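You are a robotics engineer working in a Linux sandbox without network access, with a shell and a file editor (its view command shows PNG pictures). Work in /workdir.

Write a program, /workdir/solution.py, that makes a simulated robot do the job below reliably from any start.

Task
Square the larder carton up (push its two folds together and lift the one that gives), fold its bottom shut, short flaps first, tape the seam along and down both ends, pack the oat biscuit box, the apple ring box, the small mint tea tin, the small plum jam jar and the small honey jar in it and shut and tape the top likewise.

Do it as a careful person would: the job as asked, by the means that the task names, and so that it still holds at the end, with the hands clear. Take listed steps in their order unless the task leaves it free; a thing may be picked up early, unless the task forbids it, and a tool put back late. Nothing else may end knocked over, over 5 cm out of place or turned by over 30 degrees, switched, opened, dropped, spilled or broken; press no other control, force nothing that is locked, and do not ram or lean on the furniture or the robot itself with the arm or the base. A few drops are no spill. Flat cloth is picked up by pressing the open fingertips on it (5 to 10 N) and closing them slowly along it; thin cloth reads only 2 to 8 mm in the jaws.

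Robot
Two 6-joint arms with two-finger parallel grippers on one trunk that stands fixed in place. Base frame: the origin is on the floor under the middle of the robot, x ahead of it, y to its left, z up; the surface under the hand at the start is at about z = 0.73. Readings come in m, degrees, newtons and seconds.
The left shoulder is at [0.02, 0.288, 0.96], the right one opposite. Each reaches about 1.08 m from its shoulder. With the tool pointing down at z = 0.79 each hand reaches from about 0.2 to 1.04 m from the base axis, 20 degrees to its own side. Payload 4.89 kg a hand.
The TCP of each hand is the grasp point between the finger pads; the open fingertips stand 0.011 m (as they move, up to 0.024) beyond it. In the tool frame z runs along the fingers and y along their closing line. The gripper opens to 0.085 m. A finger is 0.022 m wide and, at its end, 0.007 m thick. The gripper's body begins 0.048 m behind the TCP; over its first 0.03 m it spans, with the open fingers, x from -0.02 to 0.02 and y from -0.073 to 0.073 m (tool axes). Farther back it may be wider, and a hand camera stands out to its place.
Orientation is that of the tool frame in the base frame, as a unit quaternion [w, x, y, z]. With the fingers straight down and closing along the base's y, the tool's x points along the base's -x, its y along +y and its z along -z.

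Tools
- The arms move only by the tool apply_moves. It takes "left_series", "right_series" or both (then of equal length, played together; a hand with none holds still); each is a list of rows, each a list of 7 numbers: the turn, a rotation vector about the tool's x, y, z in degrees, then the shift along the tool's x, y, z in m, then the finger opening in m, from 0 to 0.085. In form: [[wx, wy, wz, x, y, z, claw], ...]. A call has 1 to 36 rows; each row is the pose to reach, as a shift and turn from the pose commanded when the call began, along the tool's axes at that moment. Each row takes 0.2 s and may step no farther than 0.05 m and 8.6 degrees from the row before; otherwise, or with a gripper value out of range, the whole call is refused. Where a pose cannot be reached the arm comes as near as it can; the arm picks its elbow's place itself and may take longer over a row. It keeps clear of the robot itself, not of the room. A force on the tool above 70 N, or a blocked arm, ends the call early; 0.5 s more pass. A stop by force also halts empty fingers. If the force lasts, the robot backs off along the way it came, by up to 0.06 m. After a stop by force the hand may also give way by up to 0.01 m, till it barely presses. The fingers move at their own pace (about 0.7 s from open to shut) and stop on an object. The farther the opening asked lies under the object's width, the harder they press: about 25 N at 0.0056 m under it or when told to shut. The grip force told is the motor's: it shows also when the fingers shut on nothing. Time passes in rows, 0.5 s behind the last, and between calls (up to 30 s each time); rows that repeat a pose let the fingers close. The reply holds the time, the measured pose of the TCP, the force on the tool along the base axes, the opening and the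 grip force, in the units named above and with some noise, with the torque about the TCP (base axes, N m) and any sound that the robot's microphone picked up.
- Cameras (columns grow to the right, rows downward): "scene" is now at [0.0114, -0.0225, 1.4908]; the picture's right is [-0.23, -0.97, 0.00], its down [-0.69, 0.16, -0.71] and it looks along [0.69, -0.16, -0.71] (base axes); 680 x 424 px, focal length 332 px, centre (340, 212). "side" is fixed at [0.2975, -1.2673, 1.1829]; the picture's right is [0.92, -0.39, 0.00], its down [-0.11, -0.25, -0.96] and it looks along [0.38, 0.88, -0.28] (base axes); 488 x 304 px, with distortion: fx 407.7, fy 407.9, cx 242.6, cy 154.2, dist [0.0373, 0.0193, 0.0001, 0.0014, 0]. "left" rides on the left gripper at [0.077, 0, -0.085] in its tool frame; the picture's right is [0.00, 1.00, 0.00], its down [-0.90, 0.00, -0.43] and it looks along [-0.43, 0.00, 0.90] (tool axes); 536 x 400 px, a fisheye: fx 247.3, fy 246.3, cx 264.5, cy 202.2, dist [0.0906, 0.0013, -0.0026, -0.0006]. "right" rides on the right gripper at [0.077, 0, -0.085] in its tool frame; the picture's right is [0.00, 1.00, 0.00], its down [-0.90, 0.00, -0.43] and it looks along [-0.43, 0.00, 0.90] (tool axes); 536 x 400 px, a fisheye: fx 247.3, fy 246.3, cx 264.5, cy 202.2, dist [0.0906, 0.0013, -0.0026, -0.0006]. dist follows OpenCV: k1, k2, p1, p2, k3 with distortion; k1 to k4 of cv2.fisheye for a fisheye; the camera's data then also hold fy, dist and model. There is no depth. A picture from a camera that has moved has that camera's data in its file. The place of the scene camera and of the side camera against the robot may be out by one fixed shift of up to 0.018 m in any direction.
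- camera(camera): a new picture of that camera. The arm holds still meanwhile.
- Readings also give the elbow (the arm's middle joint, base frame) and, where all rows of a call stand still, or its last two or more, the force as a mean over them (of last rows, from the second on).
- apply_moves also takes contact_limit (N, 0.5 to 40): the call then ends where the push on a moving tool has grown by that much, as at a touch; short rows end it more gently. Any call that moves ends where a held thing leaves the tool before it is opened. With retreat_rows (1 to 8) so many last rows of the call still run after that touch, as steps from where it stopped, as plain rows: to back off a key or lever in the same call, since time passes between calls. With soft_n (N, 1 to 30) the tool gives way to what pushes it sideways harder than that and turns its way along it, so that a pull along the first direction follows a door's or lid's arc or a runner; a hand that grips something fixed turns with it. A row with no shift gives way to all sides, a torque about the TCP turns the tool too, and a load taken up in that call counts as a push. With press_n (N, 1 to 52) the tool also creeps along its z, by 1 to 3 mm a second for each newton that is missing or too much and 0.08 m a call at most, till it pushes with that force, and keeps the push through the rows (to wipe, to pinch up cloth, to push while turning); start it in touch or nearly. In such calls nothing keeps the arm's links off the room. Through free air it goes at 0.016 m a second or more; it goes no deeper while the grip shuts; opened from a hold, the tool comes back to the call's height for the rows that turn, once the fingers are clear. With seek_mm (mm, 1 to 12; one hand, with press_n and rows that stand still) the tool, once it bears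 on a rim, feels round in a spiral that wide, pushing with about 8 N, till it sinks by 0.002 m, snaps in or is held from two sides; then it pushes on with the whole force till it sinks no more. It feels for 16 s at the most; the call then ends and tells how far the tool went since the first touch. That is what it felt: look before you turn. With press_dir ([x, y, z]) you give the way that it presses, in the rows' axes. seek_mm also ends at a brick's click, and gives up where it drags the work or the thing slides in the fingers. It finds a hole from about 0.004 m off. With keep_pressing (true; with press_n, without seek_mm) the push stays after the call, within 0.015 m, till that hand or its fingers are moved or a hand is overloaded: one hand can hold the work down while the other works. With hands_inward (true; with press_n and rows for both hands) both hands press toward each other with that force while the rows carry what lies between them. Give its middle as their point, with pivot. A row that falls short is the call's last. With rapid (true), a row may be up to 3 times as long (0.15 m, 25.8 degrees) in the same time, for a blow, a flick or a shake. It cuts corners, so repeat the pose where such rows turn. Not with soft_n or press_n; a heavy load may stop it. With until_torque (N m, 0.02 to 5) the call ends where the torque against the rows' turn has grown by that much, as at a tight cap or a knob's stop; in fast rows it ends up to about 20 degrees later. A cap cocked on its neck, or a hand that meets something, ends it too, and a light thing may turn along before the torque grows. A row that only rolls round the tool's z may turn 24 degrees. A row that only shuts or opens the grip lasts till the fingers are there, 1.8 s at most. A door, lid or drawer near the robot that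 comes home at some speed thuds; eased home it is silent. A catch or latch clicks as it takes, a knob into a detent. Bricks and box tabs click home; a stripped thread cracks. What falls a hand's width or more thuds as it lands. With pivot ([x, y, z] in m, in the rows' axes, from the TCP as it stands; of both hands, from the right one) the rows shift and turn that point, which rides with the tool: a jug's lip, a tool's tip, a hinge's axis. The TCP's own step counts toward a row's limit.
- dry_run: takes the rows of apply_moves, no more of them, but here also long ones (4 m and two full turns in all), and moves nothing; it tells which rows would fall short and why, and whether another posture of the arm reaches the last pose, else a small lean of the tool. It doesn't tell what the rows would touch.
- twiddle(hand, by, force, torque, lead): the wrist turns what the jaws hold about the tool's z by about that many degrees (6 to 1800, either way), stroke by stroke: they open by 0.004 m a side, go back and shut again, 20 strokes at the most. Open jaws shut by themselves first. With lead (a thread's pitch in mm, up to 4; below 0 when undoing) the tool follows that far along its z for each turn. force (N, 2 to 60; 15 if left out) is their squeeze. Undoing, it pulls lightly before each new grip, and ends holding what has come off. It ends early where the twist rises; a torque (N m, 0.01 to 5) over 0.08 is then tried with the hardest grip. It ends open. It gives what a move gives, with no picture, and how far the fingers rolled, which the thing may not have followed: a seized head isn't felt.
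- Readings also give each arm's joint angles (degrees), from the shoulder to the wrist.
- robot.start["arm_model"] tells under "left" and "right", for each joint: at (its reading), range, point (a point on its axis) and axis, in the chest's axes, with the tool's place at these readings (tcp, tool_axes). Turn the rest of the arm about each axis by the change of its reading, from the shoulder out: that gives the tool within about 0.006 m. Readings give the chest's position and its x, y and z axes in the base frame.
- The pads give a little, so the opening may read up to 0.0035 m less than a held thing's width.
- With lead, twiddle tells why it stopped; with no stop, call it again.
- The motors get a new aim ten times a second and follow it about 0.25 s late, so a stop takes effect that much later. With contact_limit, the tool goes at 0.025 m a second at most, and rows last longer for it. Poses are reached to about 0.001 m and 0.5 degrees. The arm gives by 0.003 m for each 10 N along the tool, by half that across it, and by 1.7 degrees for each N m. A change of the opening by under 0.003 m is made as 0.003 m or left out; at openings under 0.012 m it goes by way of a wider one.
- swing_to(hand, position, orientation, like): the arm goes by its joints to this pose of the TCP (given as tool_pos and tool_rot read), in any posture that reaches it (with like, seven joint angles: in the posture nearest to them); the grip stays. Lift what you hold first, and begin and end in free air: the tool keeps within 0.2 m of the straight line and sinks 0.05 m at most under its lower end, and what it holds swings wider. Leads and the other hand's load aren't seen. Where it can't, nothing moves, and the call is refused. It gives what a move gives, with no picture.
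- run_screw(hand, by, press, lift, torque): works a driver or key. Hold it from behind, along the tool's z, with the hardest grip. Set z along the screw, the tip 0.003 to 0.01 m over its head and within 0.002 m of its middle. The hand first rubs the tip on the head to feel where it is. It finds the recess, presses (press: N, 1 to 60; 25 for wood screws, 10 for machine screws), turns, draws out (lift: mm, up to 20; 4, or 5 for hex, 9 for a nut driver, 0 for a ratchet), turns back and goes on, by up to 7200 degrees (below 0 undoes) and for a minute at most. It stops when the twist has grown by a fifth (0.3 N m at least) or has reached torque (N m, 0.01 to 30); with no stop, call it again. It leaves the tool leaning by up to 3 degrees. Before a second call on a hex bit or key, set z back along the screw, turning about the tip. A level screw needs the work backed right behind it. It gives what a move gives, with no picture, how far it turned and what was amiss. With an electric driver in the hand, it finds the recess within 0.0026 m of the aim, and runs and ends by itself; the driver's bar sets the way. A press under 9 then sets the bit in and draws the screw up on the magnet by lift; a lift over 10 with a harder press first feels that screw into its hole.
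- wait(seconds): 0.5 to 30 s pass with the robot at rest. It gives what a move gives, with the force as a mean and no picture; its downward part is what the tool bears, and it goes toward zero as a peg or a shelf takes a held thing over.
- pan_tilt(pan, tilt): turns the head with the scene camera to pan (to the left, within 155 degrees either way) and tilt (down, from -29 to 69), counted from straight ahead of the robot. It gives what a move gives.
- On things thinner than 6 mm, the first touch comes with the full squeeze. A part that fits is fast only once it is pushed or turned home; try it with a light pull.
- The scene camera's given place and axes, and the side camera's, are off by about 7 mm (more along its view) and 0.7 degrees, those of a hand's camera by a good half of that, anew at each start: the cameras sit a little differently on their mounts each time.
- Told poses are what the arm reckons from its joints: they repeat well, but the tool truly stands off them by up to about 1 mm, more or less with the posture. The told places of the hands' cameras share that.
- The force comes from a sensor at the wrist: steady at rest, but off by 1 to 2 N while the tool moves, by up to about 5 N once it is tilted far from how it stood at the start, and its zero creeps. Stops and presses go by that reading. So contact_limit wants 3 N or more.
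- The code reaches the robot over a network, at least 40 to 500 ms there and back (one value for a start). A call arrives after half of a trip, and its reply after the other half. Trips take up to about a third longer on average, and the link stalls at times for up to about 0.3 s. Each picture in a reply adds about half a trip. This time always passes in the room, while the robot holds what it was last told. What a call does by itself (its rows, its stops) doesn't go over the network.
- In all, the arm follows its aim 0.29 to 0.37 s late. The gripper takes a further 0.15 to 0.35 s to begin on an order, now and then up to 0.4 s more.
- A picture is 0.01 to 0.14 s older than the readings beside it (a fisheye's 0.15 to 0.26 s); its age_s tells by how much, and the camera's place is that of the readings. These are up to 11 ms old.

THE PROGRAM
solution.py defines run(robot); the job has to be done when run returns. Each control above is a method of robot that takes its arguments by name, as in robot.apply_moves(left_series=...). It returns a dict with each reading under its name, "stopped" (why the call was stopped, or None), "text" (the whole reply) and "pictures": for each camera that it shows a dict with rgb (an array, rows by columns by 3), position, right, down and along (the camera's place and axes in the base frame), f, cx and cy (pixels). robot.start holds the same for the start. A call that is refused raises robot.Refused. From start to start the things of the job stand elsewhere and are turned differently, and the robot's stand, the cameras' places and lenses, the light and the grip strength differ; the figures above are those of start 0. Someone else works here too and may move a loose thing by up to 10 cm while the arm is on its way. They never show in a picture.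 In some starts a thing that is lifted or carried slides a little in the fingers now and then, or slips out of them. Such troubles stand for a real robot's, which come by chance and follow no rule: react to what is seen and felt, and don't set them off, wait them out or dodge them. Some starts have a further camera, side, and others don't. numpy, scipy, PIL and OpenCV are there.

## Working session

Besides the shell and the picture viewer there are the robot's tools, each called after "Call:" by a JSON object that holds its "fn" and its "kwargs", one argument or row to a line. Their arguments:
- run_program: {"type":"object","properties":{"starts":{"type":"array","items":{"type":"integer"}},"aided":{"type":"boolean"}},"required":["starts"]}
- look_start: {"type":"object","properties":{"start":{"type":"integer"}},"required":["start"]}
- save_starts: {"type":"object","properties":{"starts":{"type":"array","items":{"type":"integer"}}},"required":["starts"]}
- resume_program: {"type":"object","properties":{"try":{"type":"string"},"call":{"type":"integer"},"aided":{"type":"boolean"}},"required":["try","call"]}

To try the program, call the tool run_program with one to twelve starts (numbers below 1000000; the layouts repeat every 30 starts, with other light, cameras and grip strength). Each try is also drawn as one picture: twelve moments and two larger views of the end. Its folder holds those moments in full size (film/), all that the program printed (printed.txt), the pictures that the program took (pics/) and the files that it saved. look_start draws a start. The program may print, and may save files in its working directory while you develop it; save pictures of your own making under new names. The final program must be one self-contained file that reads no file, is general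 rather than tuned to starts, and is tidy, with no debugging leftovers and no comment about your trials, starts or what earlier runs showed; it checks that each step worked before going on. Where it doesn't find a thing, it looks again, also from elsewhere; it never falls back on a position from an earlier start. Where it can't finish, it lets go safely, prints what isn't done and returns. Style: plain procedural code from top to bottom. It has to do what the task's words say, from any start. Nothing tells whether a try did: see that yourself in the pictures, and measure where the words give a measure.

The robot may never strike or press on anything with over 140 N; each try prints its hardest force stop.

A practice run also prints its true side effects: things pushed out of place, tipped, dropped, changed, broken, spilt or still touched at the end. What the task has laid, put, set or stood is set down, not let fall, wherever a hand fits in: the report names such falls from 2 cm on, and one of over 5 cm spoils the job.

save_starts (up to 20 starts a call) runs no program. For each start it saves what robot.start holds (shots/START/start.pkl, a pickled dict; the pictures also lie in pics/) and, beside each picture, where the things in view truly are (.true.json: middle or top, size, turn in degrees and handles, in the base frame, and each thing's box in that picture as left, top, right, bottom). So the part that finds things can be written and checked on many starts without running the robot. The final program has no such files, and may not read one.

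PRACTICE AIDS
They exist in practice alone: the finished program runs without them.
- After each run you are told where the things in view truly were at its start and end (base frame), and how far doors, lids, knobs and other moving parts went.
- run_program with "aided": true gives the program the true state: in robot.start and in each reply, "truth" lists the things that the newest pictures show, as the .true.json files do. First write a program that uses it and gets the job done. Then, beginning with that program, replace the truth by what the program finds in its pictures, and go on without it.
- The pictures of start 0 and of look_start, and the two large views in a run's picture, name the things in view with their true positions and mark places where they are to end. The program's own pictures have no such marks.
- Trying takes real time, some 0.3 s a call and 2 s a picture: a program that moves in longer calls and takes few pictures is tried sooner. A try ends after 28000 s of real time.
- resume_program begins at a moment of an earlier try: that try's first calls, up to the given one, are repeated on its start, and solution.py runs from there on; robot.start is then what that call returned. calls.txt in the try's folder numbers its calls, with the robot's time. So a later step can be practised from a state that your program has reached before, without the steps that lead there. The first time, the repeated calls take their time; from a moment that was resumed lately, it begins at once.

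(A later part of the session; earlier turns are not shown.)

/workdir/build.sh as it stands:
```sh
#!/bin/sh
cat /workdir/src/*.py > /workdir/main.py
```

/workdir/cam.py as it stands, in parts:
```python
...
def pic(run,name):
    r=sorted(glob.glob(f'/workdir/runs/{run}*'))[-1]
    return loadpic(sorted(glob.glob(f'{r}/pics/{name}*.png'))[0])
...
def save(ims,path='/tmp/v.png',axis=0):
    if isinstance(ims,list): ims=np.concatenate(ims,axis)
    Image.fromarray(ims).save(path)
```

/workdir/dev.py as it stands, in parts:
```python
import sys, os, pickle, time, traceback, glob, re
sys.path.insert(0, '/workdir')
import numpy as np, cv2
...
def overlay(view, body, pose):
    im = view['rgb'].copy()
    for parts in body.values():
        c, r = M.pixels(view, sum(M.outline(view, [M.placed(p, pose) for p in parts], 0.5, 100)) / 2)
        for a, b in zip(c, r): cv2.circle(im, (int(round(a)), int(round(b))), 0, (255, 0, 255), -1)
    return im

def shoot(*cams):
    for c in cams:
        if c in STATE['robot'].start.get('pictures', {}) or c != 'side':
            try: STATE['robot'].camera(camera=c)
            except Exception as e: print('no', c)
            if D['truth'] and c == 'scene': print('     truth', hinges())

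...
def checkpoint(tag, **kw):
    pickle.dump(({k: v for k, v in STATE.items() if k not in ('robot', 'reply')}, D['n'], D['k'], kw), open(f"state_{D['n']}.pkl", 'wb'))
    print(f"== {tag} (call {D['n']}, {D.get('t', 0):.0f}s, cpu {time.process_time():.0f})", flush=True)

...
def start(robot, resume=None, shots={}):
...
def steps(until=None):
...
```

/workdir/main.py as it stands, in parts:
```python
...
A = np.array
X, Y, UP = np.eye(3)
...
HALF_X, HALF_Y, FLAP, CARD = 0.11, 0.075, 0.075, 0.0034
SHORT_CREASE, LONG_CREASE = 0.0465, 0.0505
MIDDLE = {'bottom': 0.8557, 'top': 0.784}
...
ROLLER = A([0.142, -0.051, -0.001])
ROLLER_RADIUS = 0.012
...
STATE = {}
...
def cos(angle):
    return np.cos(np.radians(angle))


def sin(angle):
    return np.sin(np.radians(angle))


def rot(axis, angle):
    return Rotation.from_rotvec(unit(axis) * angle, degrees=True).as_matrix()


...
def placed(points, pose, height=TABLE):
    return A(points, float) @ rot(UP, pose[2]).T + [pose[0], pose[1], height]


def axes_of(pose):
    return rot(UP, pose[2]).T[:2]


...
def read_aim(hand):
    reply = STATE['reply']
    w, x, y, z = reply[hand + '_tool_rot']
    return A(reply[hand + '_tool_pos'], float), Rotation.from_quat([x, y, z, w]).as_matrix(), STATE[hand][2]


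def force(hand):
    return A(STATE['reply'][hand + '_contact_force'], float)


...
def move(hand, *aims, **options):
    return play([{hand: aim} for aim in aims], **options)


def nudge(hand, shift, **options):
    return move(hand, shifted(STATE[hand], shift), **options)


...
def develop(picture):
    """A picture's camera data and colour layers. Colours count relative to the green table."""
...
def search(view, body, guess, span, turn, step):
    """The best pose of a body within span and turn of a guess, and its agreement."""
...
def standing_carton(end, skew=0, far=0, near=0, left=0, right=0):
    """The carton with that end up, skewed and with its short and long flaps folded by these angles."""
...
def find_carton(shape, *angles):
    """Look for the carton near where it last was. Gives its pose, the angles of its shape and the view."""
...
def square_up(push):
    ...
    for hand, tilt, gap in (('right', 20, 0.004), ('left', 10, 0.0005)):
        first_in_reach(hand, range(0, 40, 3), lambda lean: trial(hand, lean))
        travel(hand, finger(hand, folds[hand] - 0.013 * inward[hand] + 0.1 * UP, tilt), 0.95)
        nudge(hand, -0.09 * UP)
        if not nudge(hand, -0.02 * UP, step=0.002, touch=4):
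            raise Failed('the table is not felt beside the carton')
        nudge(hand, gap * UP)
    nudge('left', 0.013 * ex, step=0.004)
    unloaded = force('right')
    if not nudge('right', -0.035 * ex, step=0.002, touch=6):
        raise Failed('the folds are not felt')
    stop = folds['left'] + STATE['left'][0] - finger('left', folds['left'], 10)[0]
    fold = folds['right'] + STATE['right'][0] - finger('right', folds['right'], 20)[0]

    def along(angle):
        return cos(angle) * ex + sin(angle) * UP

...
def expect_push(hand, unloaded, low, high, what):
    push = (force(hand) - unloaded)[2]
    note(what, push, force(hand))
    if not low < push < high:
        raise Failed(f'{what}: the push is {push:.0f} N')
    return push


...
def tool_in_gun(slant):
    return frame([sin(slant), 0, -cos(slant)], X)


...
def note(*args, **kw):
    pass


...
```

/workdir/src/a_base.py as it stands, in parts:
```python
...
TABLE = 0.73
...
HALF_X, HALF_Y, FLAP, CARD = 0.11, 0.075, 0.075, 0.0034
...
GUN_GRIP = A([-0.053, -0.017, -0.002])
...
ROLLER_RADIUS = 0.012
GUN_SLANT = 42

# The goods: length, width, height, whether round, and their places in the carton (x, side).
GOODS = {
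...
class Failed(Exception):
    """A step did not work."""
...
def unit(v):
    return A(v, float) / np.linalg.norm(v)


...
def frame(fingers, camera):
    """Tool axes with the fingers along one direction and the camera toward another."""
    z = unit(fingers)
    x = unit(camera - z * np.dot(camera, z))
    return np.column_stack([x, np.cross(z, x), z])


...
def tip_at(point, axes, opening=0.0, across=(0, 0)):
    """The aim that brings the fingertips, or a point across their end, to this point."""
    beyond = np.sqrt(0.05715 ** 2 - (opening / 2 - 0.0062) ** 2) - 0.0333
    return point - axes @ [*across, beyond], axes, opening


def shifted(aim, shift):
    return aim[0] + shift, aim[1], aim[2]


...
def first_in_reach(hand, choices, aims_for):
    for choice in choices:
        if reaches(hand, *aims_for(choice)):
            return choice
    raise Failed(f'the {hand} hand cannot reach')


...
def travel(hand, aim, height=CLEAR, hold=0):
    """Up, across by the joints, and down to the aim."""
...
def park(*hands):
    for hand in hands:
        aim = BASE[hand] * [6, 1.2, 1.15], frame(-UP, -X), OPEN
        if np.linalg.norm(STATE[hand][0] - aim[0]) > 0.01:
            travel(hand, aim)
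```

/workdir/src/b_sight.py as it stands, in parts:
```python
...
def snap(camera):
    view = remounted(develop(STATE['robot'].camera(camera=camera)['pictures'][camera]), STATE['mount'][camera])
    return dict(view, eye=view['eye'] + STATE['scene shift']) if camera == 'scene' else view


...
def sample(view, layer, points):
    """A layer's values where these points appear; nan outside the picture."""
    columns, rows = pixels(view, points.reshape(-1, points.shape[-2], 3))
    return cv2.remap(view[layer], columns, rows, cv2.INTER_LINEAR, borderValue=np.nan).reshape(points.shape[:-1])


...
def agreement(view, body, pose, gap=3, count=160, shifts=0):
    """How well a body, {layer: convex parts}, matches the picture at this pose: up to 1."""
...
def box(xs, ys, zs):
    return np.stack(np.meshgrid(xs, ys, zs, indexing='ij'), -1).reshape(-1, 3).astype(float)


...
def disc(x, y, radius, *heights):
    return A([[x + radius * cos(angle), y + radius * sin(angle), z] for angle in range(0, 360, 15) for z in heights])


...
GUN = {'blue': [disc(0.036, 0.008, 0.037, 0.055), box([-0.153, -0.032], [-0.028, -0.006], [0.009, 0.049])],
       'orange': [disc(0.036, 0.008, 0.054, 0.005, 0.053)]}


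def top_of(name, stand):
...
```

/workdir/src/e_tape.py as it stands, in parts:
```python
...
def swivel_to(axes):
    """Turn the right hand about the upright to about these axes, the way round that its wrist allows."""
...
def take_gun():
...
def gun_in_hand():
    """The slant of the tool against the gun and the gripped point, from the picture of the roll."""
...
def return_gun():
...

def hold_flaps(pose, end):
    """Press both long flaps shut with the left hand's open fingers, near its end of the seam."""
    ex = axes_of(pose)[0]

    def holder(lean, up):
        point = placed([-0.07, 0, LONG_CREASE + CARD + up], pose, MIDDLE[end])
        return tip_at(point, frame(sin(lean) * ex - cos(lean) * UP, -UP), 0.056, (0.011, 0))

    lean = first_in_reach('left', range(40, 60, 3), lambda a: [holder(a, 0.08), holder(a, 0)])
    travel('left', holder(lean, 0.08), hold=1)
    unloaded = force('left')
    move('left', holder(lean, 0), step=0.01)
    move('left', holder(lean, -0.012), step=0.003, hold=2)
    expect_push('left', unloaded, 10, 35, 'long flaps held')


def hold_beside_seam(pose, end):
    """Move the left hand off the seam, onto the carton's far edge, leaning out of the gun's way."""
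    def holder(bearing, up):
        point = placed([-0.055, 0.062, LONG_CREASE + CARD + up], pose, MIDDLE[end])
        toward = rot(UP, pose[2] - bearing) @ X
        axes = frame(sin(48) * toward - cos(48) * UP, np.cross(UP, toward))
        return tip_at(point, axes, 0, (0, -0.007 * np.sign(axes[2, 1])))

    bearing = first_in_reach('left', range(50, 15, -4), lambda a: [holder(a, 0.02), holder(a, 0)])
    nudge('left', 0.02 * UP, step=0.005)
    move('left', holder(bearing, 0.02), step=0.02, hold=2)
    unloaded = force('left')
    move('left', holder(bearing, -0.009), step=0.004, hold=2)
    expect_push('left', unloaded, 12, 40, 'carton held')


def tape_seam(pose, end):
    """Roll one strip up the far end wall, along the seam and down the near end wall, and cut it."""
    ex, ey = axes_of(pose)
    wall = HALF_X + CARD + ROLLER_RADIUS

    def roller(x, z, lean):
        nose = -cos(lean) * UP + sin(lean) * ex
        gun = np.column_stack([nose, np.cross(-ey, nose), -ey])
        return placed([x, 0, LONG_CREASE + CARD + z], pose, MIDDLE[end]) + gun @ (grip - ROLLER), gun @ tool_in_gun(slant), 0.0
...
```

View /tmp/v.png

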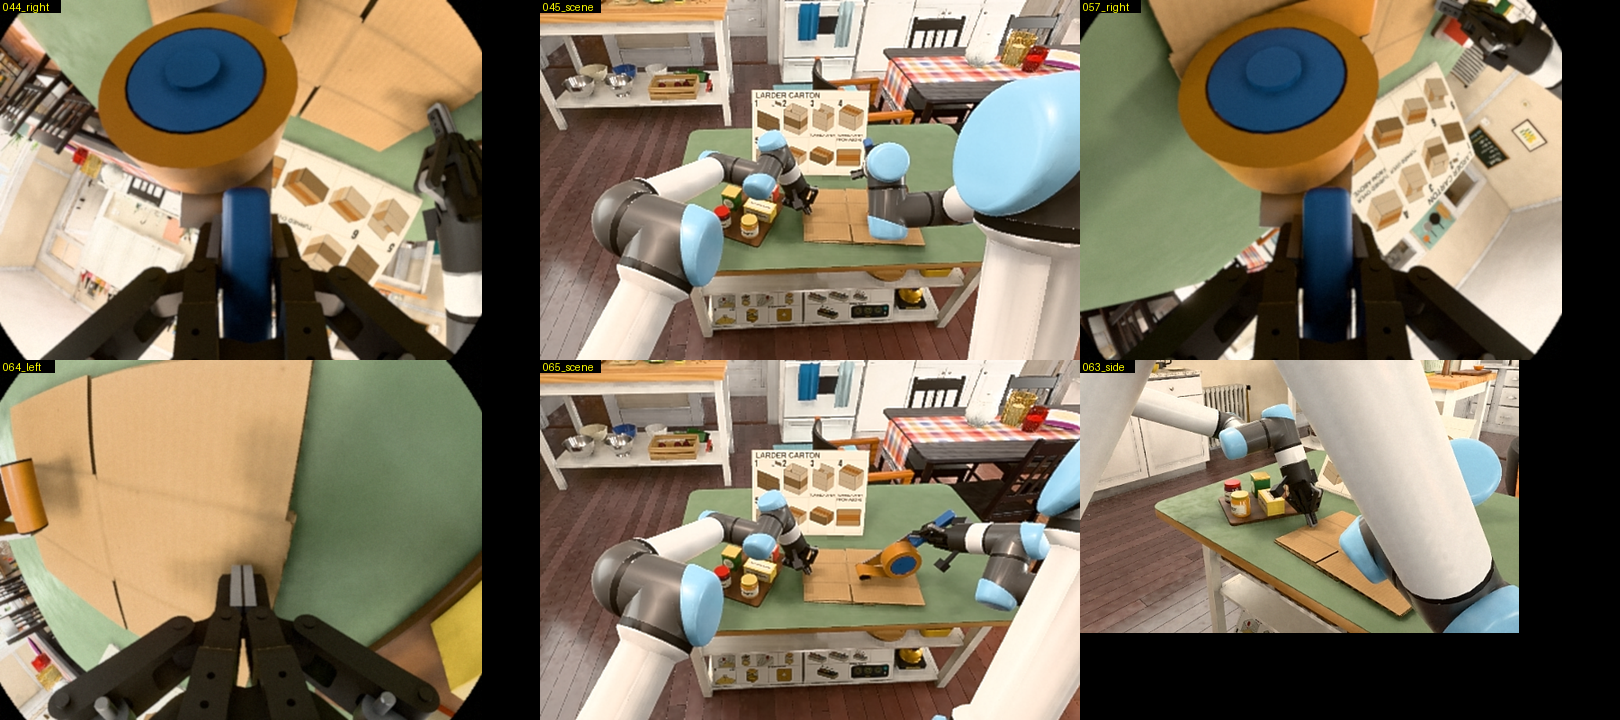

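```bash
cd /workdir && cat > solution.py <<'EOF'
import sys
sys.path.insert(0, '/workdir')
import dev
from dev import note, shoot, checkpoint
from main import *

def run(robot):
    kw = dev.start(robot, ('041', 111)); end = 'bottom'
    pose, slant, grip, unloaded = kw['pose'], kw['slant'], kw['grip'], kw['unloaded']
    ex, ey = axes_of(pose)
    wall = HALF_X + CARD + ROLLER_RADIUS
    def roller(x, z, lean, twist=0, y=0):
        nose = -cos(lean) * UP + sin(lean) * ex
        gun = rot(UP, twist) @ np.column_stack([nose, np.cross(-ey, nose), -ey])
        return placed([x, y, LONG_CREASE + CARD + z], pose, MIDDLE[end]) + gun @ (grip - ROLLER), gun @ tool_in_gun(slant), 0.0
    def rep(tag, *cams):
        L = np.column_stack([ex, ey, UP]); r = STATE['reply']
        p, R, _ = read_aim('right'); at = placed([0, 0, LONG_CREASE + CARD], pose, MIDDLE[end])
        F = force('right') - unloaded; T = A(r['right_wrist_torque']) - torque
        arm = (at + ex * wall - p) @ L
        note(tag, np.round(F @ L, 1), 'y of contact', np.round((arm[0] * (F @ ey) - T[2]) / (F @ ex + 1e-3) - arm[1], 3) if abs(F @ ex) > 3 else '', r['right_width']); shoot(*cams)
    torque = 0
    nudge('left', -0.007 * UP + 0.003 * ex, step=0.002, hold=3)
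    for lean, z, d, twist, dz in ((-45, -0.045, 0.009, -4, 0.03), (-45, -0.045, 0.009, 3, 0.03), (-45, -0.015, 0.009, -1, -0.03), (0, -0.045, 0.018, -1, 0.03)):
        STATE['heard'] = ''
        move('right', roller(wall + 0.012, z, lean, twist), step=0.01, hold=3)
        unloaded = force('right'); torque = A(STATE['reply']['right_wrist_torque'])
        move('right', roller(wall - d, z, lean, twist), step=0.004, hold=3); rep(f'press {lean} {twist} {dz}')
        move('right', roller(wall - d, z + dz, lean, twist), step=0.004, hold=2); rep('run')
        if 'rip' in STATE['heard']: return shoot('scene', 'right')
        move('right', roller(wall + 0.012, z + dz, lean, twist), step=0.006)
    move('right', roller(wall + 0.012, 0.03, 10), roller(0.1, 0.03, 10), step=0.01, hold=3)
    unloaded = force('right')
    for z in (0.011, 0.0095, 0.008, 0.0065, 0.005, 0.0035):
        STATE['heard'] = ''
        move('right', roller(0.09, 0.02, 10), roller(0.09, z, 10), step=0.004, hold=3); rep(f'top {z}')
        move('right', roller(0.06, z, 10), step=0.004, hold=2); rep('run')
        if 'rip' in STATE['heard']: return shoot('scene', 'right')
        move('right', roller(0.06, 0.02, 10), step=0.006)
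EOF
```

```text
(no output)
```

Call:
{"fn": "resume_program", "kwargs": {
  "try": "041_start0",
  "call": 111
}}

```text
start 0: the program ran to its end; ended at 430 s after 36 calls; force stops 0; side effects: lp carton back bottom is still touched; lp carton front bottom is still touched; lp gun is still touched; picture: runs/045_start0/film.png
truly, at the start (base frame, m): larder carton middle [0.722, -0.264, 0.732], turned -80.0 degrees; oat biscuit box middle [0.826, 0.016, 0.761], turned -95.0 degrees; larder carton inside top [0.678, -0.272, 0.808], turned -80.0 degrees; apple ring box middle [0.918, 0.03, 0.765], turned -95.0 degrees; small mint tea tin middle [0.835, 0.12, 0.774], turned -95.0 degrees; small plum jam jar middle [0.744, 0.114, 0.771], turned -95.0 degrees; small honey jar middle [0.736, 0.018, 0.771], turned -95.0 degrees; larder carton back bottom flap middle [0.661, -0.427, 0.741], turned to 0.0 degrees (shut 90.0, open 0.0); larder carton back wall middle [0.748, -0.411, 0.741], turned to 178.0 degrees (shut 90.0, open 0.0); larder carton right bottom flap middle [0.671, -0.461, 0.734], turned to -0.0 degrees (shut 90.0, open 0.0); larder carton front bottom flap middle [0.635, -0.279, 0.732], turned to 0.0 degrees (shut 90.0, open 0.0); larder carton left bottom flap middle [0.632, -0.244, 0.738], turned to 0.0 degrees (shut 90.0, open 0.0); larder carton right wall middle [0.755, -0.446, 0.734], turned to 2.0 degrees (shut 90.0, open 0.0); larder carton left wall middle [0.716, -0.229, 0.738], turned to 2.0 degrees (shut 90.0, open 0.0); larder carton back top flap middle [0.836, -0.396, 0.741], turned to 0.0 degrees (shut 90.0, open 0.0); larder carton right top flap middle [0.838, -0.431, 0.734], turned to -0.0 degrees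 (shut 90.0, open 0.0)
truly, at the end (base frame, m): larder carton middle [0.8, -0.169, 0.856], turned 133.0 degrees; oat biscuit box middle [0.826, 0.016, 0.761], turned -95.0 degrees; larder carton inside top [0.745, -0.221, 0.901], turned 133.0 degrees; apple ring box middle [0.918, 0.03, 0.765], turned -95.0 degrees; small mint tea tin middle [0.835, 0.12, 0.774], turned -95.0 degrees; small plum jam jar middle [0.744, 0.114, 0.771], turned -95.0 degrees; small honey jar middle [0.736, 0.018, 0.771], turned -95.0 degrees; larder carton right bottom flap middle [0.694, -0.167, 0.903], turned to 90.0 degrees (shut 90.0, open 0.0); larder carton back bottom flap middle [0.716, -0.247, 0.907], turned to 90.3 degrees (shut 90.0, open 0.0); blue tape gun middle [0.792, -0.296, 1.076], turned -53.0 degrees; larder carton right wall middle [0.667, -0.14, 0.856], turned to 89.6 degrees (shut 90.0, open 0.0); larder carton front bottom flap middle [0.773, -0.195, 0.907], turned to 90.3 degrees (shut 90.0, open 0.0); larder carton back wall middle [0.688, -0.273, 0.856], turned to 90.4 degrees (shut 90.0, open 0.0); larder carton left bottom flap middle [0.795, -0.275, 0.903], turned to 90.0 degrees (shut 90.0, open 0.0); larder carton right top flap middle [0.668, -0.14, 0.771], turned to -0.0 degrees (shut 90.0, open 0.0); larder carton back top flap middle [0.688, -0.274, 0.768], turned to -0.9 degrees (shut 90.0, open 0.0)
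truly, parts that move: larder carton back bottom flap turns from 90 (shut) to 0 (open) degrees: 0 at the start, 0 to 90.4 on the way, 90.3 at the end; larder carton back wall turns from 90 (shut) to 0 (open) degrees: 178 at the start, 90.3 to 178 on the way, 90.4 at the end; larder carton right bottom flap turns from 90 (shut) to 0 (open) degrees: -0 at the start, -0 to 90.1 on the way, 90 at the end; larder carton front bottom flap turns from 90 (shut) to 0 (open) degrees: 0 at the start, 0 to 90.3 on the way, 90.3 at the end; larder carton left bottom flap turns from 90 (shut) to 0 (open) degrees: 0 at the start, 0 to 90.2 on the way, 90 at the end; larder carton right wall turns from 90 (shut) to 0 (open) degrees: 2 at the start, 2 to 89.7 on the way, 89.6 at the end; larder carton left wall turns from 90 (shut) to 0 (open) degrees: 2 at the start, 2 to 2 on the way, 2 at the end; larder carton back top flap turns from 90 (shut) to 0 (open) degrees: 0 at the start, -0.9 to 0 on the way, -0.9 at the end
  #114 344s press -45 -4 0.03: [8.0 0.4 0.1] y of contact -0.016 0.0224 
  #115 347s run: [7.3 -0.8 -0.5] y of contact -0.01 0.0224 
  #118 354s press -45 3 0.03: [7.4 0.6 -0.1] y of contact -0.001 0.0224 
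  #119 356s run: [6.2 0 -0.9] y of contact 0.021 0.0224 
  #122 363s press -45 -1 -0.03: [7.1 0.2 0.5] y of contact 0.007 0.0224 
  #123 366s run: [7.9 -0.6 1.3] y of contact 0.032 0.0224 
  #126 375s press 0 -1 0.03: [7.3 1.1 1.1] y of contact 0.012 0.0224 
  #127 378s run: [6.0 0 -0.2] y of contact 0.015 0.0228 
  #130 386s top 0.011: [-0.3 0.8 6.3] y of contact  0.0221 
  #131 389s run: [1.1 0.7 6.3] y of contact  0.0221 
  #133 394s top 0.0095: [-1.1 0.5 7.0] y of contact  0.0221 
  #134 397s run: [1.0 0.9 6.2] y of contact  0.0221 
  #136 402s top 0.008: [-0 0.4 8.4] y of contact  0.0221 
  #137 404s run: [1.3 0.6 9.6] y of contact  0.0221 
  #139 410s top 0.0065: [-0.2 0.3 12.5] y of contact  0.0221 
  #140 412s run: [1.3 -0.2 11.0] y of contact  0.0221 
  #142 418s top 0.005: [-0.9 -0.2 13.6] y of contact  0.0221 
  #143 420s run: [1.3 0.2 12.5] y of contact  0.0221 
  #145 426s top 0.0035: [-0.3 -0 17.7] y of contact  0.0221 
  #146 429s run: [2.7 0.5 15.8] y of contact  0.0221
```

```bash
cd /workdir && python3 - <<'EOF'
s=open('solution.py').read()
s=s.replace("    ex, ey = axes_of(pose)\n","    pose = A([0.744, -0.221, -47.0]); slant, grip = 42, GUN_GRIP\n    ex, ey = axes_of(pose)\n",1)
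a=s.index("    for lean, z, d, twist"); b=s.index("        STATE['heard'] = ''")
s=s[:a]+"    for lean, z, d, twist, dz in [(-25, -0.06, d, 0, 0.03) for d in (0.002, 0.004, 0.006, 0.008, 0.010, 0.013)] + [(-45, -0.06, d, 0, 0.03) for d in (0.008, 0.011)]:\n"+s[b:]
open('solution.py','w').write(s)
EOF
ls runs/041_start0/film; sed -n 90,112p runs/041_start0/calls.txt | tr '\n' ';'
```

```text
00_157s.png
01_171s.png
02_199s.png
03_210s.png
04_221s.png
05_250s.png
06_266s.png
07_304s.png
08_322s.png
09_341s.png
10_382s.png
11_387s.png
90 257.6 s camera;91 262.4 s apply_moves;92 262.6 s camera;93 265.7 s apply_moves;94 271.7 s apply_moves;95 278.2 s apply_moves;96 278.4 s camera;97 284.5 s apply_moves;98 290.9 s apply_moves;99 294.6 s apply_moves;100 297.3 s apply_moves;101 304.1 s apply_moves;102 304.3 s camera;103 308.1 s apply_moves;104 311.1 s apply_moves;105 313.3 s apply_moves;106 313.4 s camera;107 322.0 s apply_moves;108 323.6 s apply_moves;109 330.4 s apply_moves;110 330.5 s camera;111 336.1 s apply_moves;112 338.3 s apply_moves;
```

Call:
{"fn": "resume_program", "kwargs": {
  "try": "041_start0",
  "call": 111
}}

```text
start 0: the program ran to its end; ended at 372 s after 18 calls; force stops 0; side effects: lp carton back bottom is still touched; lp carton front bottom is still touched; lp gun is still touched; picture: runs/046_start0/film.png
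truly, at the start (base frame, m): larder carton middle [0.722, -0.264, 0.732], turned -80.0 degrees; oat biscuit box middle [0.826, 0.016, 0.761], turned -95.0 degrees; larder carton inside top [0.678, -0.272, 0.808], turned -80.0 degrees; apple ring box middle [0.918, 0.03, 0.765], turned -95.0 degrees; small mint tea tin middle [0.835, 0.12, 0.774], turned -95.0 degrees; small plum jam jar middle [0.744, 0.114, 0.771], turned -95.0 degrees; small honey jar middle [0.736, 0.018, 0.771], turned -95.0 degrees; larder carton back bottom flap middle [0.661, -0.427, 0.741], turned to 0.0 degrees (shut 90.0, open 0.0); larder carton back wall middle [0.748, -0.411, 0.741], turned to 178.0 degrees (shut 90.0, open 0.0); larder carton right bottom flap middle [0.671, -0.461, 0.734], turned to -0.0 degrees (shut 90.0, open 0.0); larder carton front bottom flap middle [0.635, -0.279, 0.732], turned to 0.0 degrees (shut 90.0, open 0.0); larder carton left bottom flap middle [0.632, -0.244, 0.738], turned to 0.0 degrees (shut 90.0, open 0.0); larder carton right wall middle [0.755, -0.446, 0.734], turned to 2.0 degrees (shut 90.0, open 0.0); larder carton left wall middle [0.716, -0.229, 0.738], turned to 2.0 degrees (shut 90.0, open 0.0); larder carton back top flap middle [0.836, -0.396, 0.741], turned to 0.0 degrees (shut 90.0, open 0.0); larder carton right top flap middle [0.838, -0.431, 0.734], turned to -0.0 degrees (shut 90.0, open 0.0)
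truly, at the end (base frame, m): larder carton middle [0.8, -0.169, 0.856], turned 133.0 degrees; oat biscuit box middle [0.826, 0.016, 0.761], turned -95.0 degrees; larder carton inside top [0.744, -0.221, 0.901], turned 133.0 degrees; apple ring box middle [0.918, 0.03, 0.765], turned -95.0 degrees; small mint tea tin middle [0.835, 0.12, 0.774], turned -95.0 degrees; small plum jam jar middle [0.744, 0.114, 0.771], turned -95.0 degrees; small honey jar middle [0.736, 0.018, 0.771], turned -95.0 degrees; larder carton right bottom flap middle [0.693, -0.168, 0.903], turned to 90.0 degrees (shut 90.0, open 0.0); larder carton back bottom flap middle [0.715, -0.247, 0.907], turned to 90.3 degrees (shut 90.0, open 0.0); blue tape gun middle [0.899, -0.387, 0.986], turned 131.0 degrees; larder carton right wall middle [0.667, -0.14, 0.856], turned to 89.6 degrees (shut 90.0, open 0.0); larder carton front bottom flap middle [0.772, -0.195, 0.907], turned to 90.3 degrees (shut 90.0, open 0.0); larder carton back wall middle [0.687, -0.274, 0.856], turned to 90.4 degrees (shut 90.0, open 0.0); larder carton left bottom flap middle [0.794, -0.275, 0.903], turned to 90.0 degrees (shut 90.0, open 0.0); larder carton right top flap middle [0.667, -0.14, 0.771], turned to -0.0 degrees (shut 90.0, open 0.0); larder carton back top flap middle [0.687, -0.274, 0.768], turned to -0.5 degrees (shut 90.0, open 0.0)
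truly, parts that move: larder carton back bottom flap turns from 90 (shut) to 0 (open) degrees: 0 at the start, 0 to 90.3 on the way, 90.3 at the end; larder carton back wall turns from 90 (shut) to 0 (open) degrees: 178 at the start, 90.3 to 178 on the way, 90.4 at the end; larder carton right bottom flap turns from 90 (shut) to 0 (open) degrees: -0 at the start, -0 to 90 on the way, 90 at the end; larder carton front bottom flap turns from 90 (shut) to 0 (open) degrees: 0 at the start, 0 to 90.3 on the way, 90.3 at the end; larder carton left bottom flap turns from 90 (shut) to 0 (open) degrees: 0 at the start, 0 to 90 on the way, 90 at the end; larder carton right wall turns from 90 (shut) to 0 (open) degrees: 2 at the start, 2 to 89.7 on the way, 89.6 at the end; larder carton left wall turns from 90 (shut) to 0 (open) degrees: 2 at the start, 2 to 2 on the way, 2 at the end; larder carton back top flap turns from 90 (shut) to 0 (open) degrees: 0 at the start, -0.5 to 0 on the way, -0.5 at the end
  #114 343s press -25 0 0.03: [1.4 -0.5 0] y of contact  0.0221 
  #115 346s run: [1.6 0.6 -0.8] y of contact  0.0221 
  #118 352s press -25 0 0.03: [2.5 0.4 0.4] y of contact  0.0221 
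  #119 354s run: [2.1 0.1 -0.1] y of contact  0.0221 
  #122 360s press -25 0 0.03: [2.6 0.3 0.1] y of contact  0.0221 
  #123 363s run: [2.4 0.1 -0.8] y of contact  0.0221 
  #126 369s press -25 0 0.03: [4.7 0.3 -1.1] y of contact 0.006 0.0221 
  #127 372s run: [4.6 -0.1 -1.1] y of contact 0.006 0.0221  heard: rip
```

```bash
cd /workdir && python3 - <<'EOF'
from PIL import Image
fs=['runs/042_start0/pics/153_left.png','runs/046_start0/pics/'+sorted(__import__('os').listdir('runs/046_start0/pics'))[-1],'runs/041_start0/o_096_carton.png','runs/041_start0/film/06_266s.png','runs/041_start0/film/07_304s.png','runs/041_start0/film/08_322s.png']
W=Image.new('RGB',(1620,800))
for i,f in enumerate(fs):
    im=Image.open(f).convert('RGB'); print(im.size); im.thumbnail((540,400)); W.paste(im,((i%3)*540,(i//3)*400))
W.save('/tmp/v.png')
EOF
```

```text
(536, 400)
(536, 400)
(536, 400)
(640, 400)
(640, 400)
(640, 400)
```

View /tmp/v.png

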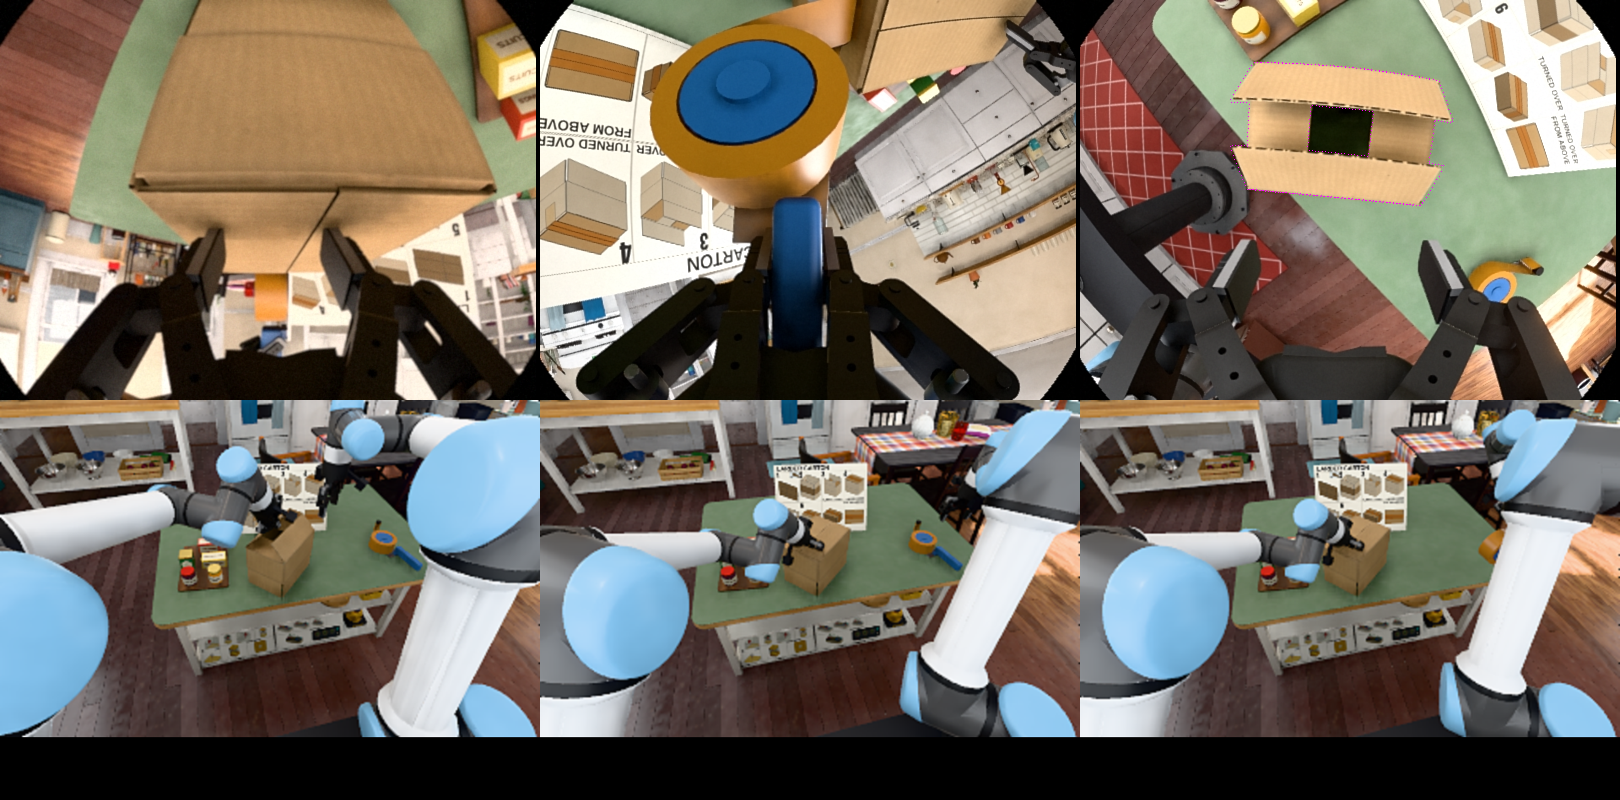

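```bash
cd /workdir && ls runs/0{37,38,39,40,42}_start0/pics | grep left.png | tr '\n' ' '; cat > t_left.py <<'EOF'
import pickle, sys
from cam import pic, save
import dev
from main import *
import main as M
c = pic('042', '153'); view = M.develop(c)
shut = standing_carton('bottom', 0, 90, 90, 90, 90)
guess = A([0.7296, -0.2345, -46.0])
import time; t=time.time()
pose, score = search(view, shut, guess, 0.03, 6, 0.004); print(pose, score, time.time()-t, 'truth .744 -.221 -47')
ims=[dev.overlay(view, shut, pose)]
for l in ('card','orange'): ims.append((np.dstack([view[l]]*3)*255).astype(np.uint8))
save(ims, axis=1)
EOF
python3 t_left.py
```

```text
160_left.png 165_left.png 168_left.png 171_left.png 174_left.png 167_left.png 172_left.png 174_left.png 208_left.png 153_left.png 155_left.png [  0.7484  -0.2159 -44.4513] 0.5301034 0.15263128280639648 truth .744 -.221 -47
```

View /tmp/v.png

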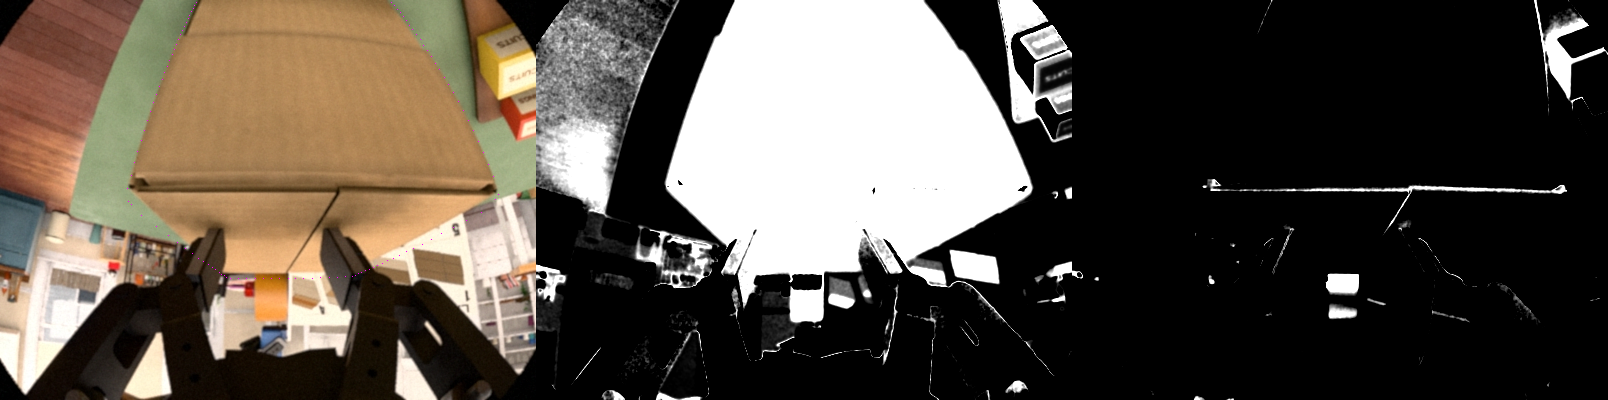

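```bash
cd /workdir && python3 - <<'EOF'
s=open('src/e_tape.py').read()
a=s.index("def hold_flaps(pose, end):"); b=s.index("def hold_beside_seam")
s=s[:a]+'''def hold_flaps(pose, end):
    """Press both long flaps shut with the left hand's fingers, which follow the flaps inward."""
    ex = axes_of(pose)[0]

    def holder(lean, angle, up=0.0):
        point = placed([-0.07, 0, LONG_CREASE + 0.051 * cos(angle) + CARD * sin(angle) + up], pose, MIDDLE[end])
        opening = 2 * (HALF_Y - 0.051 * sin(angle) + CARD * cos(angle))
        return tip_at(point, frame(sin(lean) * ex - cos(lean) * UP, -UP), opening, (0.011, 0))

    lean = first_in_reach('left', range(40, 60, 3), lambda a: [holder(a, 45, 0.045), holder(a, 90)])
    travel('left', holder(lean, 45, 0.045), hold=1)
    unloaded = force('left')
    move('left', *[holder(lean, angle, -0.004 * (angle - 45) / 45) for angle in range(45, 91, 3)], step=0.01)
    move('left', holder(lean, 90, -0.012), step=0.003, hold=2)
    expect_push('left', unloaded, 10, 35, 'long flaps held')


'''+s[b:]
a=s.index("def tape_seam(pose, end):")
s=s[:a]+'''def seam_offset(pose, end, tape_web):
    """How far the seam lies to the side of the gun's tape, as the left hand's camera sees them."""
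    view = snap('left')
    shifts = np.arange(-0.025, 0.025, 0.0005)
    across = shifts[:, None, None] * axes_of(pose)[1]
    seam = sample(view, 'bright', placed(box(np.arange(-0.03, 0.1, 0.003), [0], [LONG_CREASE + CARD]), pose, MIDDLE[end]) + across)
    dark = np.nan_to_num(np.clip(np.minimum(np.roll(seam, 8, 0), np.roll(seam, -8, 0)) - seam, 0, 2)).mean(1)
    tape = agreement(view, tape_web, np.zeros(3), 2, shifts=across)
    note('seam', shifts[dark.argmax()], dark.max(), np.median(dark), 'tape', shifts[tape.argmax()], tape.max(), view=view, body=tape_web, pose=np.zeros(3))
    return shifts[dark.argmax()] - shifts[tape.argmax()] if dark.max() > 0.15 and tape.max() > 0.3 else 0


def tape_seam(pose, end):
    """Roll one strip up the far end wall, along the seam and down the near end wall, and cut it."""
    ex, ey = axes_of(pose)
    edge = HALF_X + CARD
    slant, grip, error = GUN_SLANT, GUN_GRIP, np.zeros(3)

    def roller(x, z, facing, lean, push, gap=0.0):
        """The aim that presses the roller on a point of the seam's path. It allows for the give of arm and grip."""
        normal, back = cos(facing) * ex + sin(facing) * UP, sin(facing) * ex - cos(facing) * UP
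        nose = sin(lean) * ex - cos(lean) * UP
        gun = np.column_stack([nose, np.cross(-ey, nose), -ey])
        lever = gun @ (ROLLER - grip)
        load = push * (normal + 0.25 * back)
        swing = unit(np.cross(ey, lever))
        give = 0.0004 * (load - 4.5 * UP) + 0.0018 * np.dot(load - 1.9 * UP, swing) * swing
        centre = placed([x, 0, LONG_CREASE + CARD + z], pose, MIDDLE[end]) + (ROLLER_RADIUS + gap) * normal
        return centre + error - give - lever, gun @ tool_in_gun(slant), 0.0

    def roll(*stations, step=0.004):
        STATE['heard'] = ''
        move('right', *[roller(*station) for station in stations], step=step, turn=4, hold=2)
        felt = force('right') - unloaded
        note('roll', stations[-1], felt @ np.column_stack([ex, ey, UP]), STATE['reply']['right_width'], error @ np.column_stack([ex, ey, UP]) * 1000)
        return felt

    swivel_to(roller(0, 0, 90, 0, 0)[1])
    slant, grip = gun_in_hand()
    move('right', roller(edge, 0, 90, 0, 0, 0.06), roller(edge, 0, 90, 0, 0, 0.015), step=0.03, hold=2)
    position, axes, _ = read_aim('right')
    web = [position + (part - grip) @ (axes @ tool_in_gun(slant).T).T - TABLE * UP for part in TAPE_WEB]
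    error = error + seam_offset(pose, end, {'orange': web}) * ey
    lean = first_in_reach('right', (-20, -10, 0), lambda a: [roller(edge, z, 0, a, 0, 0.02) for z in (0.02, -TAB)])
    move('right', roller(edge, 0.02, 0, lean, 0, 0.015), step=0.02)
    for aside in (0, 0.007, -0.014):
        error = error + aside * ey
        move('right', roller(edge, -TAB, 0, lean, 0, 0.012), step=0.015, hold=2)
        unloaded = force('right')
        error = error + 0.0016 * (np.dot(roll((edge, -TAB, 0, lean, 4)), ex) - 4) * ex
        roll((edge, -TAB, 0, lean, 6.5), (edge, 0.035 - TAB, 0, lean, 6.5))
        if 'rip' in STATE['heard']:
            break
        nudge('right', 0.02 * ex, step=0.01)
    else:
        raise Failed('the tape does not take')
    felt = roll(*[(edge, 0, facing, lean + (10 - lean) * facing / 90, 6) for facing in range(0, 91, 15)], (0.085, 0, 90, 28, 8))
    error = error + 0.0007 * (felt[2] - 8) * UP
    roll((0.07, 0, 90, 30, 9), (0.02, 0, 90, 30, 9))
    hold_beside_seam(pose, end)
    roll((-0.09, 0, 90, 55, 8), (-edge, 0, 90, 60, 6))
    felt = roll(*[(-edge, 0, facing, 62, 6) for facing in range(90, 181, 15)], (-edge, -0.012, 180, 62, 6))
    error = error - 0.001 * (np.dot(felt, -ex) - 6) * ex
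    roll((-edge, -TAB, 180, 62, 6.5))
    for lean in (50, 42, 34):
        roll((-edge, -TAB, 180, lean, 5))
        if 'snap' in STATE['heard']:
            break
    move('right', roller(-edge, -TAB, 180, lean, 0, 0.03), step=0.008)
    move('right', roller(-edge, 0.07, 180, 15, 0, 0.035), shifted(roller(-edge, 0.07, 180, 15, 0, 0.035), -0.15 * ey), step=0.02)
    nudge('left', 0.03 * UP, step=0.01)


def tape(end):
    pose = find_carton(partial(standing_carton, end, 0, 82, 82), 46, 46)[0]
    park('right')
    hold_flaps(pose, end)
    pose = find_carton(lambda: standing_carton(end, 0, 90, 90, 90, 90))[0]
    take_gun()
    checkpoint('gun in hand', pose=pose)
    tape_seam(pose, end)
    park('left')
    return_gun()


'''
open('src/e_tape.py','w').write(s)
s=open('src/a_base.py').read()
s=s.replace("GUN_SLANT = 42\n","GUN_SLANT = 42\nTAB = 0.058\n")
open('src/a_base.py','w').write(s)
s=open('src/b_sight.py').read()
s=s.replace("""       'orange': [disc(0.036, 0.008, 0.054, 0.005, 0.053)]}
""","""       'orange': [disc(0.036, 0.008, 0.054, 0.005, 0.053)]}
TAPE_WEB = [np.vstack([disc(*ROLLER[:2], ROLLER_RADIUS, -0.024, 0.024), box([0.084], [0.033], [-0.024, 0.024])])]
""")
open('src/b_sight.py','w').write(s)
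EOF
./build.sh; cat > solution.py <<'EOF'
import sys
sys.path.insert(0, '/workdir')
import dev

def run(robot):
    dev.start(robot, ('037', 94), shots={'long flaps held': ['scene'], 'carton held': ['scene', 'left']})
    dev.steps('stand upright')
EOF
```

```text
(no output)
```

Call:
{"fn": "resume_program", "kwargs": {
  "try": "037_start0",
  "call": 94,
  "aided": true
}}

```text
start 0: the program ran to its end; ended at 497 s after 64 calls; force stops 0; side effects: none; picture: runs/047_start0/film.png
truly, at the start (base frame, m): larder carton middle [0.722, -0.264, 0.732], turned -80.0 degrees; oat biscuit box middle [0.826, 0.016, 0.761], turned -95.0 degrees; larder carton inside top [0.678, -0.272, 0.808], turned -80.0 degrees; apple ring box middle [0.918, 0.03, 0.765], turned -95.0 degrees; small mint tea tin middle [0.835, 0.12, 0.774], turned -95.0 degrees; small plum jam jar middle [0.744, 0.114, 0.771], turned -95.0 degrees; small honey jar middle [0.736, 0.018, 0.771], turned -95.0 degrees; larder carton back bottom flap middle [0.661, -0.427, 0.741], turned to 0.0 degrees (shut 90.0, open 0.0); larder carton back wall middle [0.748, -0.411, 0.741], turned to 178.0 degrees (shut 90.0, open 0.0); larder carton right bottom flap middle [0.671, -0.461, 0.734], turned to -0.0 degrees (shut 90.0, open 0.0); larder carton front bottom flap middle [0.635, -0.279, 0.732], turned to 0.0 degrees (shut 90.0, open 0.0); larder carton left bottom flap middle [0.632, -0.244, 0.738], turned to 0.0 degrees (shut 90.0, open 0.0); larder carton right wall middle [0.755, -0.446, 0.734], turned to 2.0 degrees (shut 90.0, open 0.0); larder carton left wall middle [0.716, -0.229, 0.738], turned to 2.0 degrees (shut 90.0, open 0.0); larder carton back top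 flap middle [0.836, -0.396, 0.741], turned to 0.0 degrees (shut 90.0, open 0.0); larder carton right top flap middle [0.838, -0.431, 0.734], turned to -0.0 degrees (shut 90.0, open 0.0)
truly, at the end (base frame, m): larder carton middle [0.758, -0.213, 0.732], turned 133.0 degrees; oat biscuit box middle [0.826, 0.016, 0.761], turned -95.0 degrees; larder carton inside top [0.791, -0.182, 0.808], turned 133.0 degrees; apple ring box middle [0.918, 0.03, 0.765], turned -95.0 degrees; small mint tea tin middle [0.835, 0.12, 0.774], turned -95.0 degrees; small plum jam jar middle [0.744, 0.114, 0.771], turned -95.0 degrees; small honey jar middle [0.736, 0.018, 0.771], turned -95.0 degrees; larder carton left wall middle [0.834, -0.295, 0.809], turned to 89.8 degrees (shut 90.0, open 0.0); larder carton left bottom flap middle [0.843, -0.235, 0.809], turned to 90.0 degrees (shut 90.0, open 0.0); larder carton left top flap middle [0.772, -0.352, 0.809], turned to 0.0 degrees (shut 90.0, open 0.0); larder carton back wall middle [0.758, -0.213, 0.885], turned to 90.2 degrees (shut 90.0, open 0.0); larder carton back bottom flap middle [0.795, -0.178, 0.847], turned to 90.3 degrees (shut 90.0, open 0.0); larder carton back top flap middle [0.693, -0.273, 0.885], turned to 1.2 degrees (shut 90.0, open 0.0); larder carton front bottom flap middle [0.795, -0.178, 0.77], turned to 90.3 degrees (shut 90.0, open 0.0); leaflet middle [1.081, -0.326, 0.863], turned -98.0 degrees; larder carton front top flap middle [0.693, -0.273, 0.733], turned to 1.2 degrees (shut 90.0, open 0.0)
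truly, parts that move: larder carton back bottom flap turns from 90 (shut) to 0 (open) degrees: 0 at the start, 0 to 90.3 on the way, 90.3 at the end; larder carton back wall turns from 90 (shut) to 0 (open) degrees: 178 at the start, 90.1 to 178 on the way, 90.2 at the end; larder carton right bottom flap turns from 90 (shut) to 0 (open) degrees: -0 at the start, -0 to 90 on the way, 90 at the end; larder carton front bottom flap turns from 90 (shut) to 0 (open) degrees: 0 at the start, 0 to 90.3 on the way, 90.3 at the end; larder carton left bottom flap turns from 90 (shut) to 0 (open) degrees: 0 at the start, 0 to 90 on the way, 90 at the end; larder carton right wall turns from 90 (shut) to 0 (open) degrees: 2 at the start, 2 to 89.9 on the way, 89.8 at the end; larder carton left wall turns from 90 (shut) to 0 (open) degrees: 2 at the start, 2 to 89.9 on the way, 89.8 at the end; larder carton back top flap turns from 90 (shut) to 0 (open) degrees: 0 at the start, 0 to 1.8 on the way, 1.2 at the end
 tape bottom (call 94, 0s, cpu 0)
  #96 278s carton: [0.7297 -0.2345 -46.0 43.2 47.3] 0.9383 
     truth bbf=47 btf=2 bw=90 fbf=41 lbf=86 ltf=0 lw=90 rbf=87 rw=90 [0.785, -0.18, 0.856] 134.0 90
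  #100 298s long flaps held: 14.8 [-2.8 1.7 14.6] 
     truth bbf=90 btf=2 bw=90 fbf=90 ftf=1 lbf=90 rbf=90 rtf=-0 rw=90 [0.785, -0.182, 0.856] 135.0 90
  #103 304s carton: [0.73 -0.2373 -45.5] 0.8 
     truth bbf=90 btf=2 bw=90 fbf=90 ftf=1 lbf=90 rbf=90 rtf=-0 rw=90 [0.785, -0.182, 0.856] 135.0 90
  #105 309s gun: [0.7548 -0.7306 11.0] 0.9268 
  #108 318s gun grip: 0.0221 [-0.5 -0.4 3.3] 
  #109 318s in hand: 41.3 [-54.4 -19.7 5.7] 0.7186 
== gun in hand (call 111, 328s, cpu 3)
  #113 335s in hand: 42.5 [-52.4 -16.1 -3.9] 0.775 
  #115 341s seam: 0.0065 0.3306 0.004338 tape 0.0095 0.3485 
     truth blue tape gun [0.847, -0.353, 1.079] -99.0
  #118 348s roll: (0.1134 -0.058 0 -20 4) [5.0 0.1147 0.4] 0.0221 [-0 -3.0 0] 
  #119 351s roll: (0.1134 -0.023 0 -20 6.5) [6.5 -0.3672 -1.1] 0.0224 [1.6 -3.0 0]  heard: rip
  #121 366s roll: (0.085 0 90 28 8) [1.4 -0.9775 7.1] 0.0221 [1.6 -3.0 0]  heard: rip | rip, rip
  #122 370s roll: (0.02 0 90 30 9) [1.7 -2.0 10.5] 0.0221 [1.6 -3.0 -0.63]  heard: rip, rip
  #123 STOP stopped in row 4 (left hand): the held thing left the tool; the commanded pose is now the measured one
  #126 381s carton held: 14.0 [-0.2 1.0 12.9] 
     truth bbf=90 bw=90 fbf=90 lbf=90 lw=90 rbf=90 rtf=-0 rw=90 [0.785, -0.182, 0.856] 135.0 90
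  #130 395s roll: (-0.1134 0 90 60 6) [-0.8299 -2.1 7.4] 0.0221 [1.6 -3.0 -0.63]  heard: rip, rip, rip, rip | rip, rip, rip
  #131 398s roll: (-0.1134 -0.012 180 62 6) [-0.6947 -1.4 12.9] 0.0228 [1.6 -3.0 -0.63] 
  #132 402s roll: (-0.1134 -0.058 180 62 6.5) [-1.1 -0.8584 11.7] 0.034 [6.9 -3.0 -0.63]  heard: rip
  #133 405s roll: (-0.1134 -0.058 180 50 5) [-1.6 -0.6506 12.4] 0.036 [6.9 -3.0 -0.63] 
  #134 408s roll: (-0.1134 -0.058 180 42 5) [-1.6 -0.5092 13.3] 0.0376 [6.9 -3.0 -0.63] 
  #135 411s roll: (-0.1134 -0.058 180 34 5) [-0.4931 -0.2165 11.5] 0.0383 [6.9 -3.0 -0.63] 
  #140 425s in hand: 33.8 [-66.2 -15.5 -7.5] 0.6598  heard: snap
  #144 446s gun down: [-0.5 -0.2 -3.8] 
== tip over (call 146, 450s, cpu 4)
  #148 455s carton: [0.7303 -0.2347 -46.2] 0.7128 
     truth bbf=90 btf=1 bw=90 fbf=90 lbf=90 ltf=0 lw=90 rbf=90 rw=90 [0.785, -0.182, 0.856] 135.0 90
  #153 478s clamp: -0.004 4.1 
  #154 479s clamp: -0.006 10.0 
  #155 486s turned: [-6.6 6.9 -0.4] [6.9 -5.9 -1.2] 
== stand upright (call 158, 496s, cpu 5)
```

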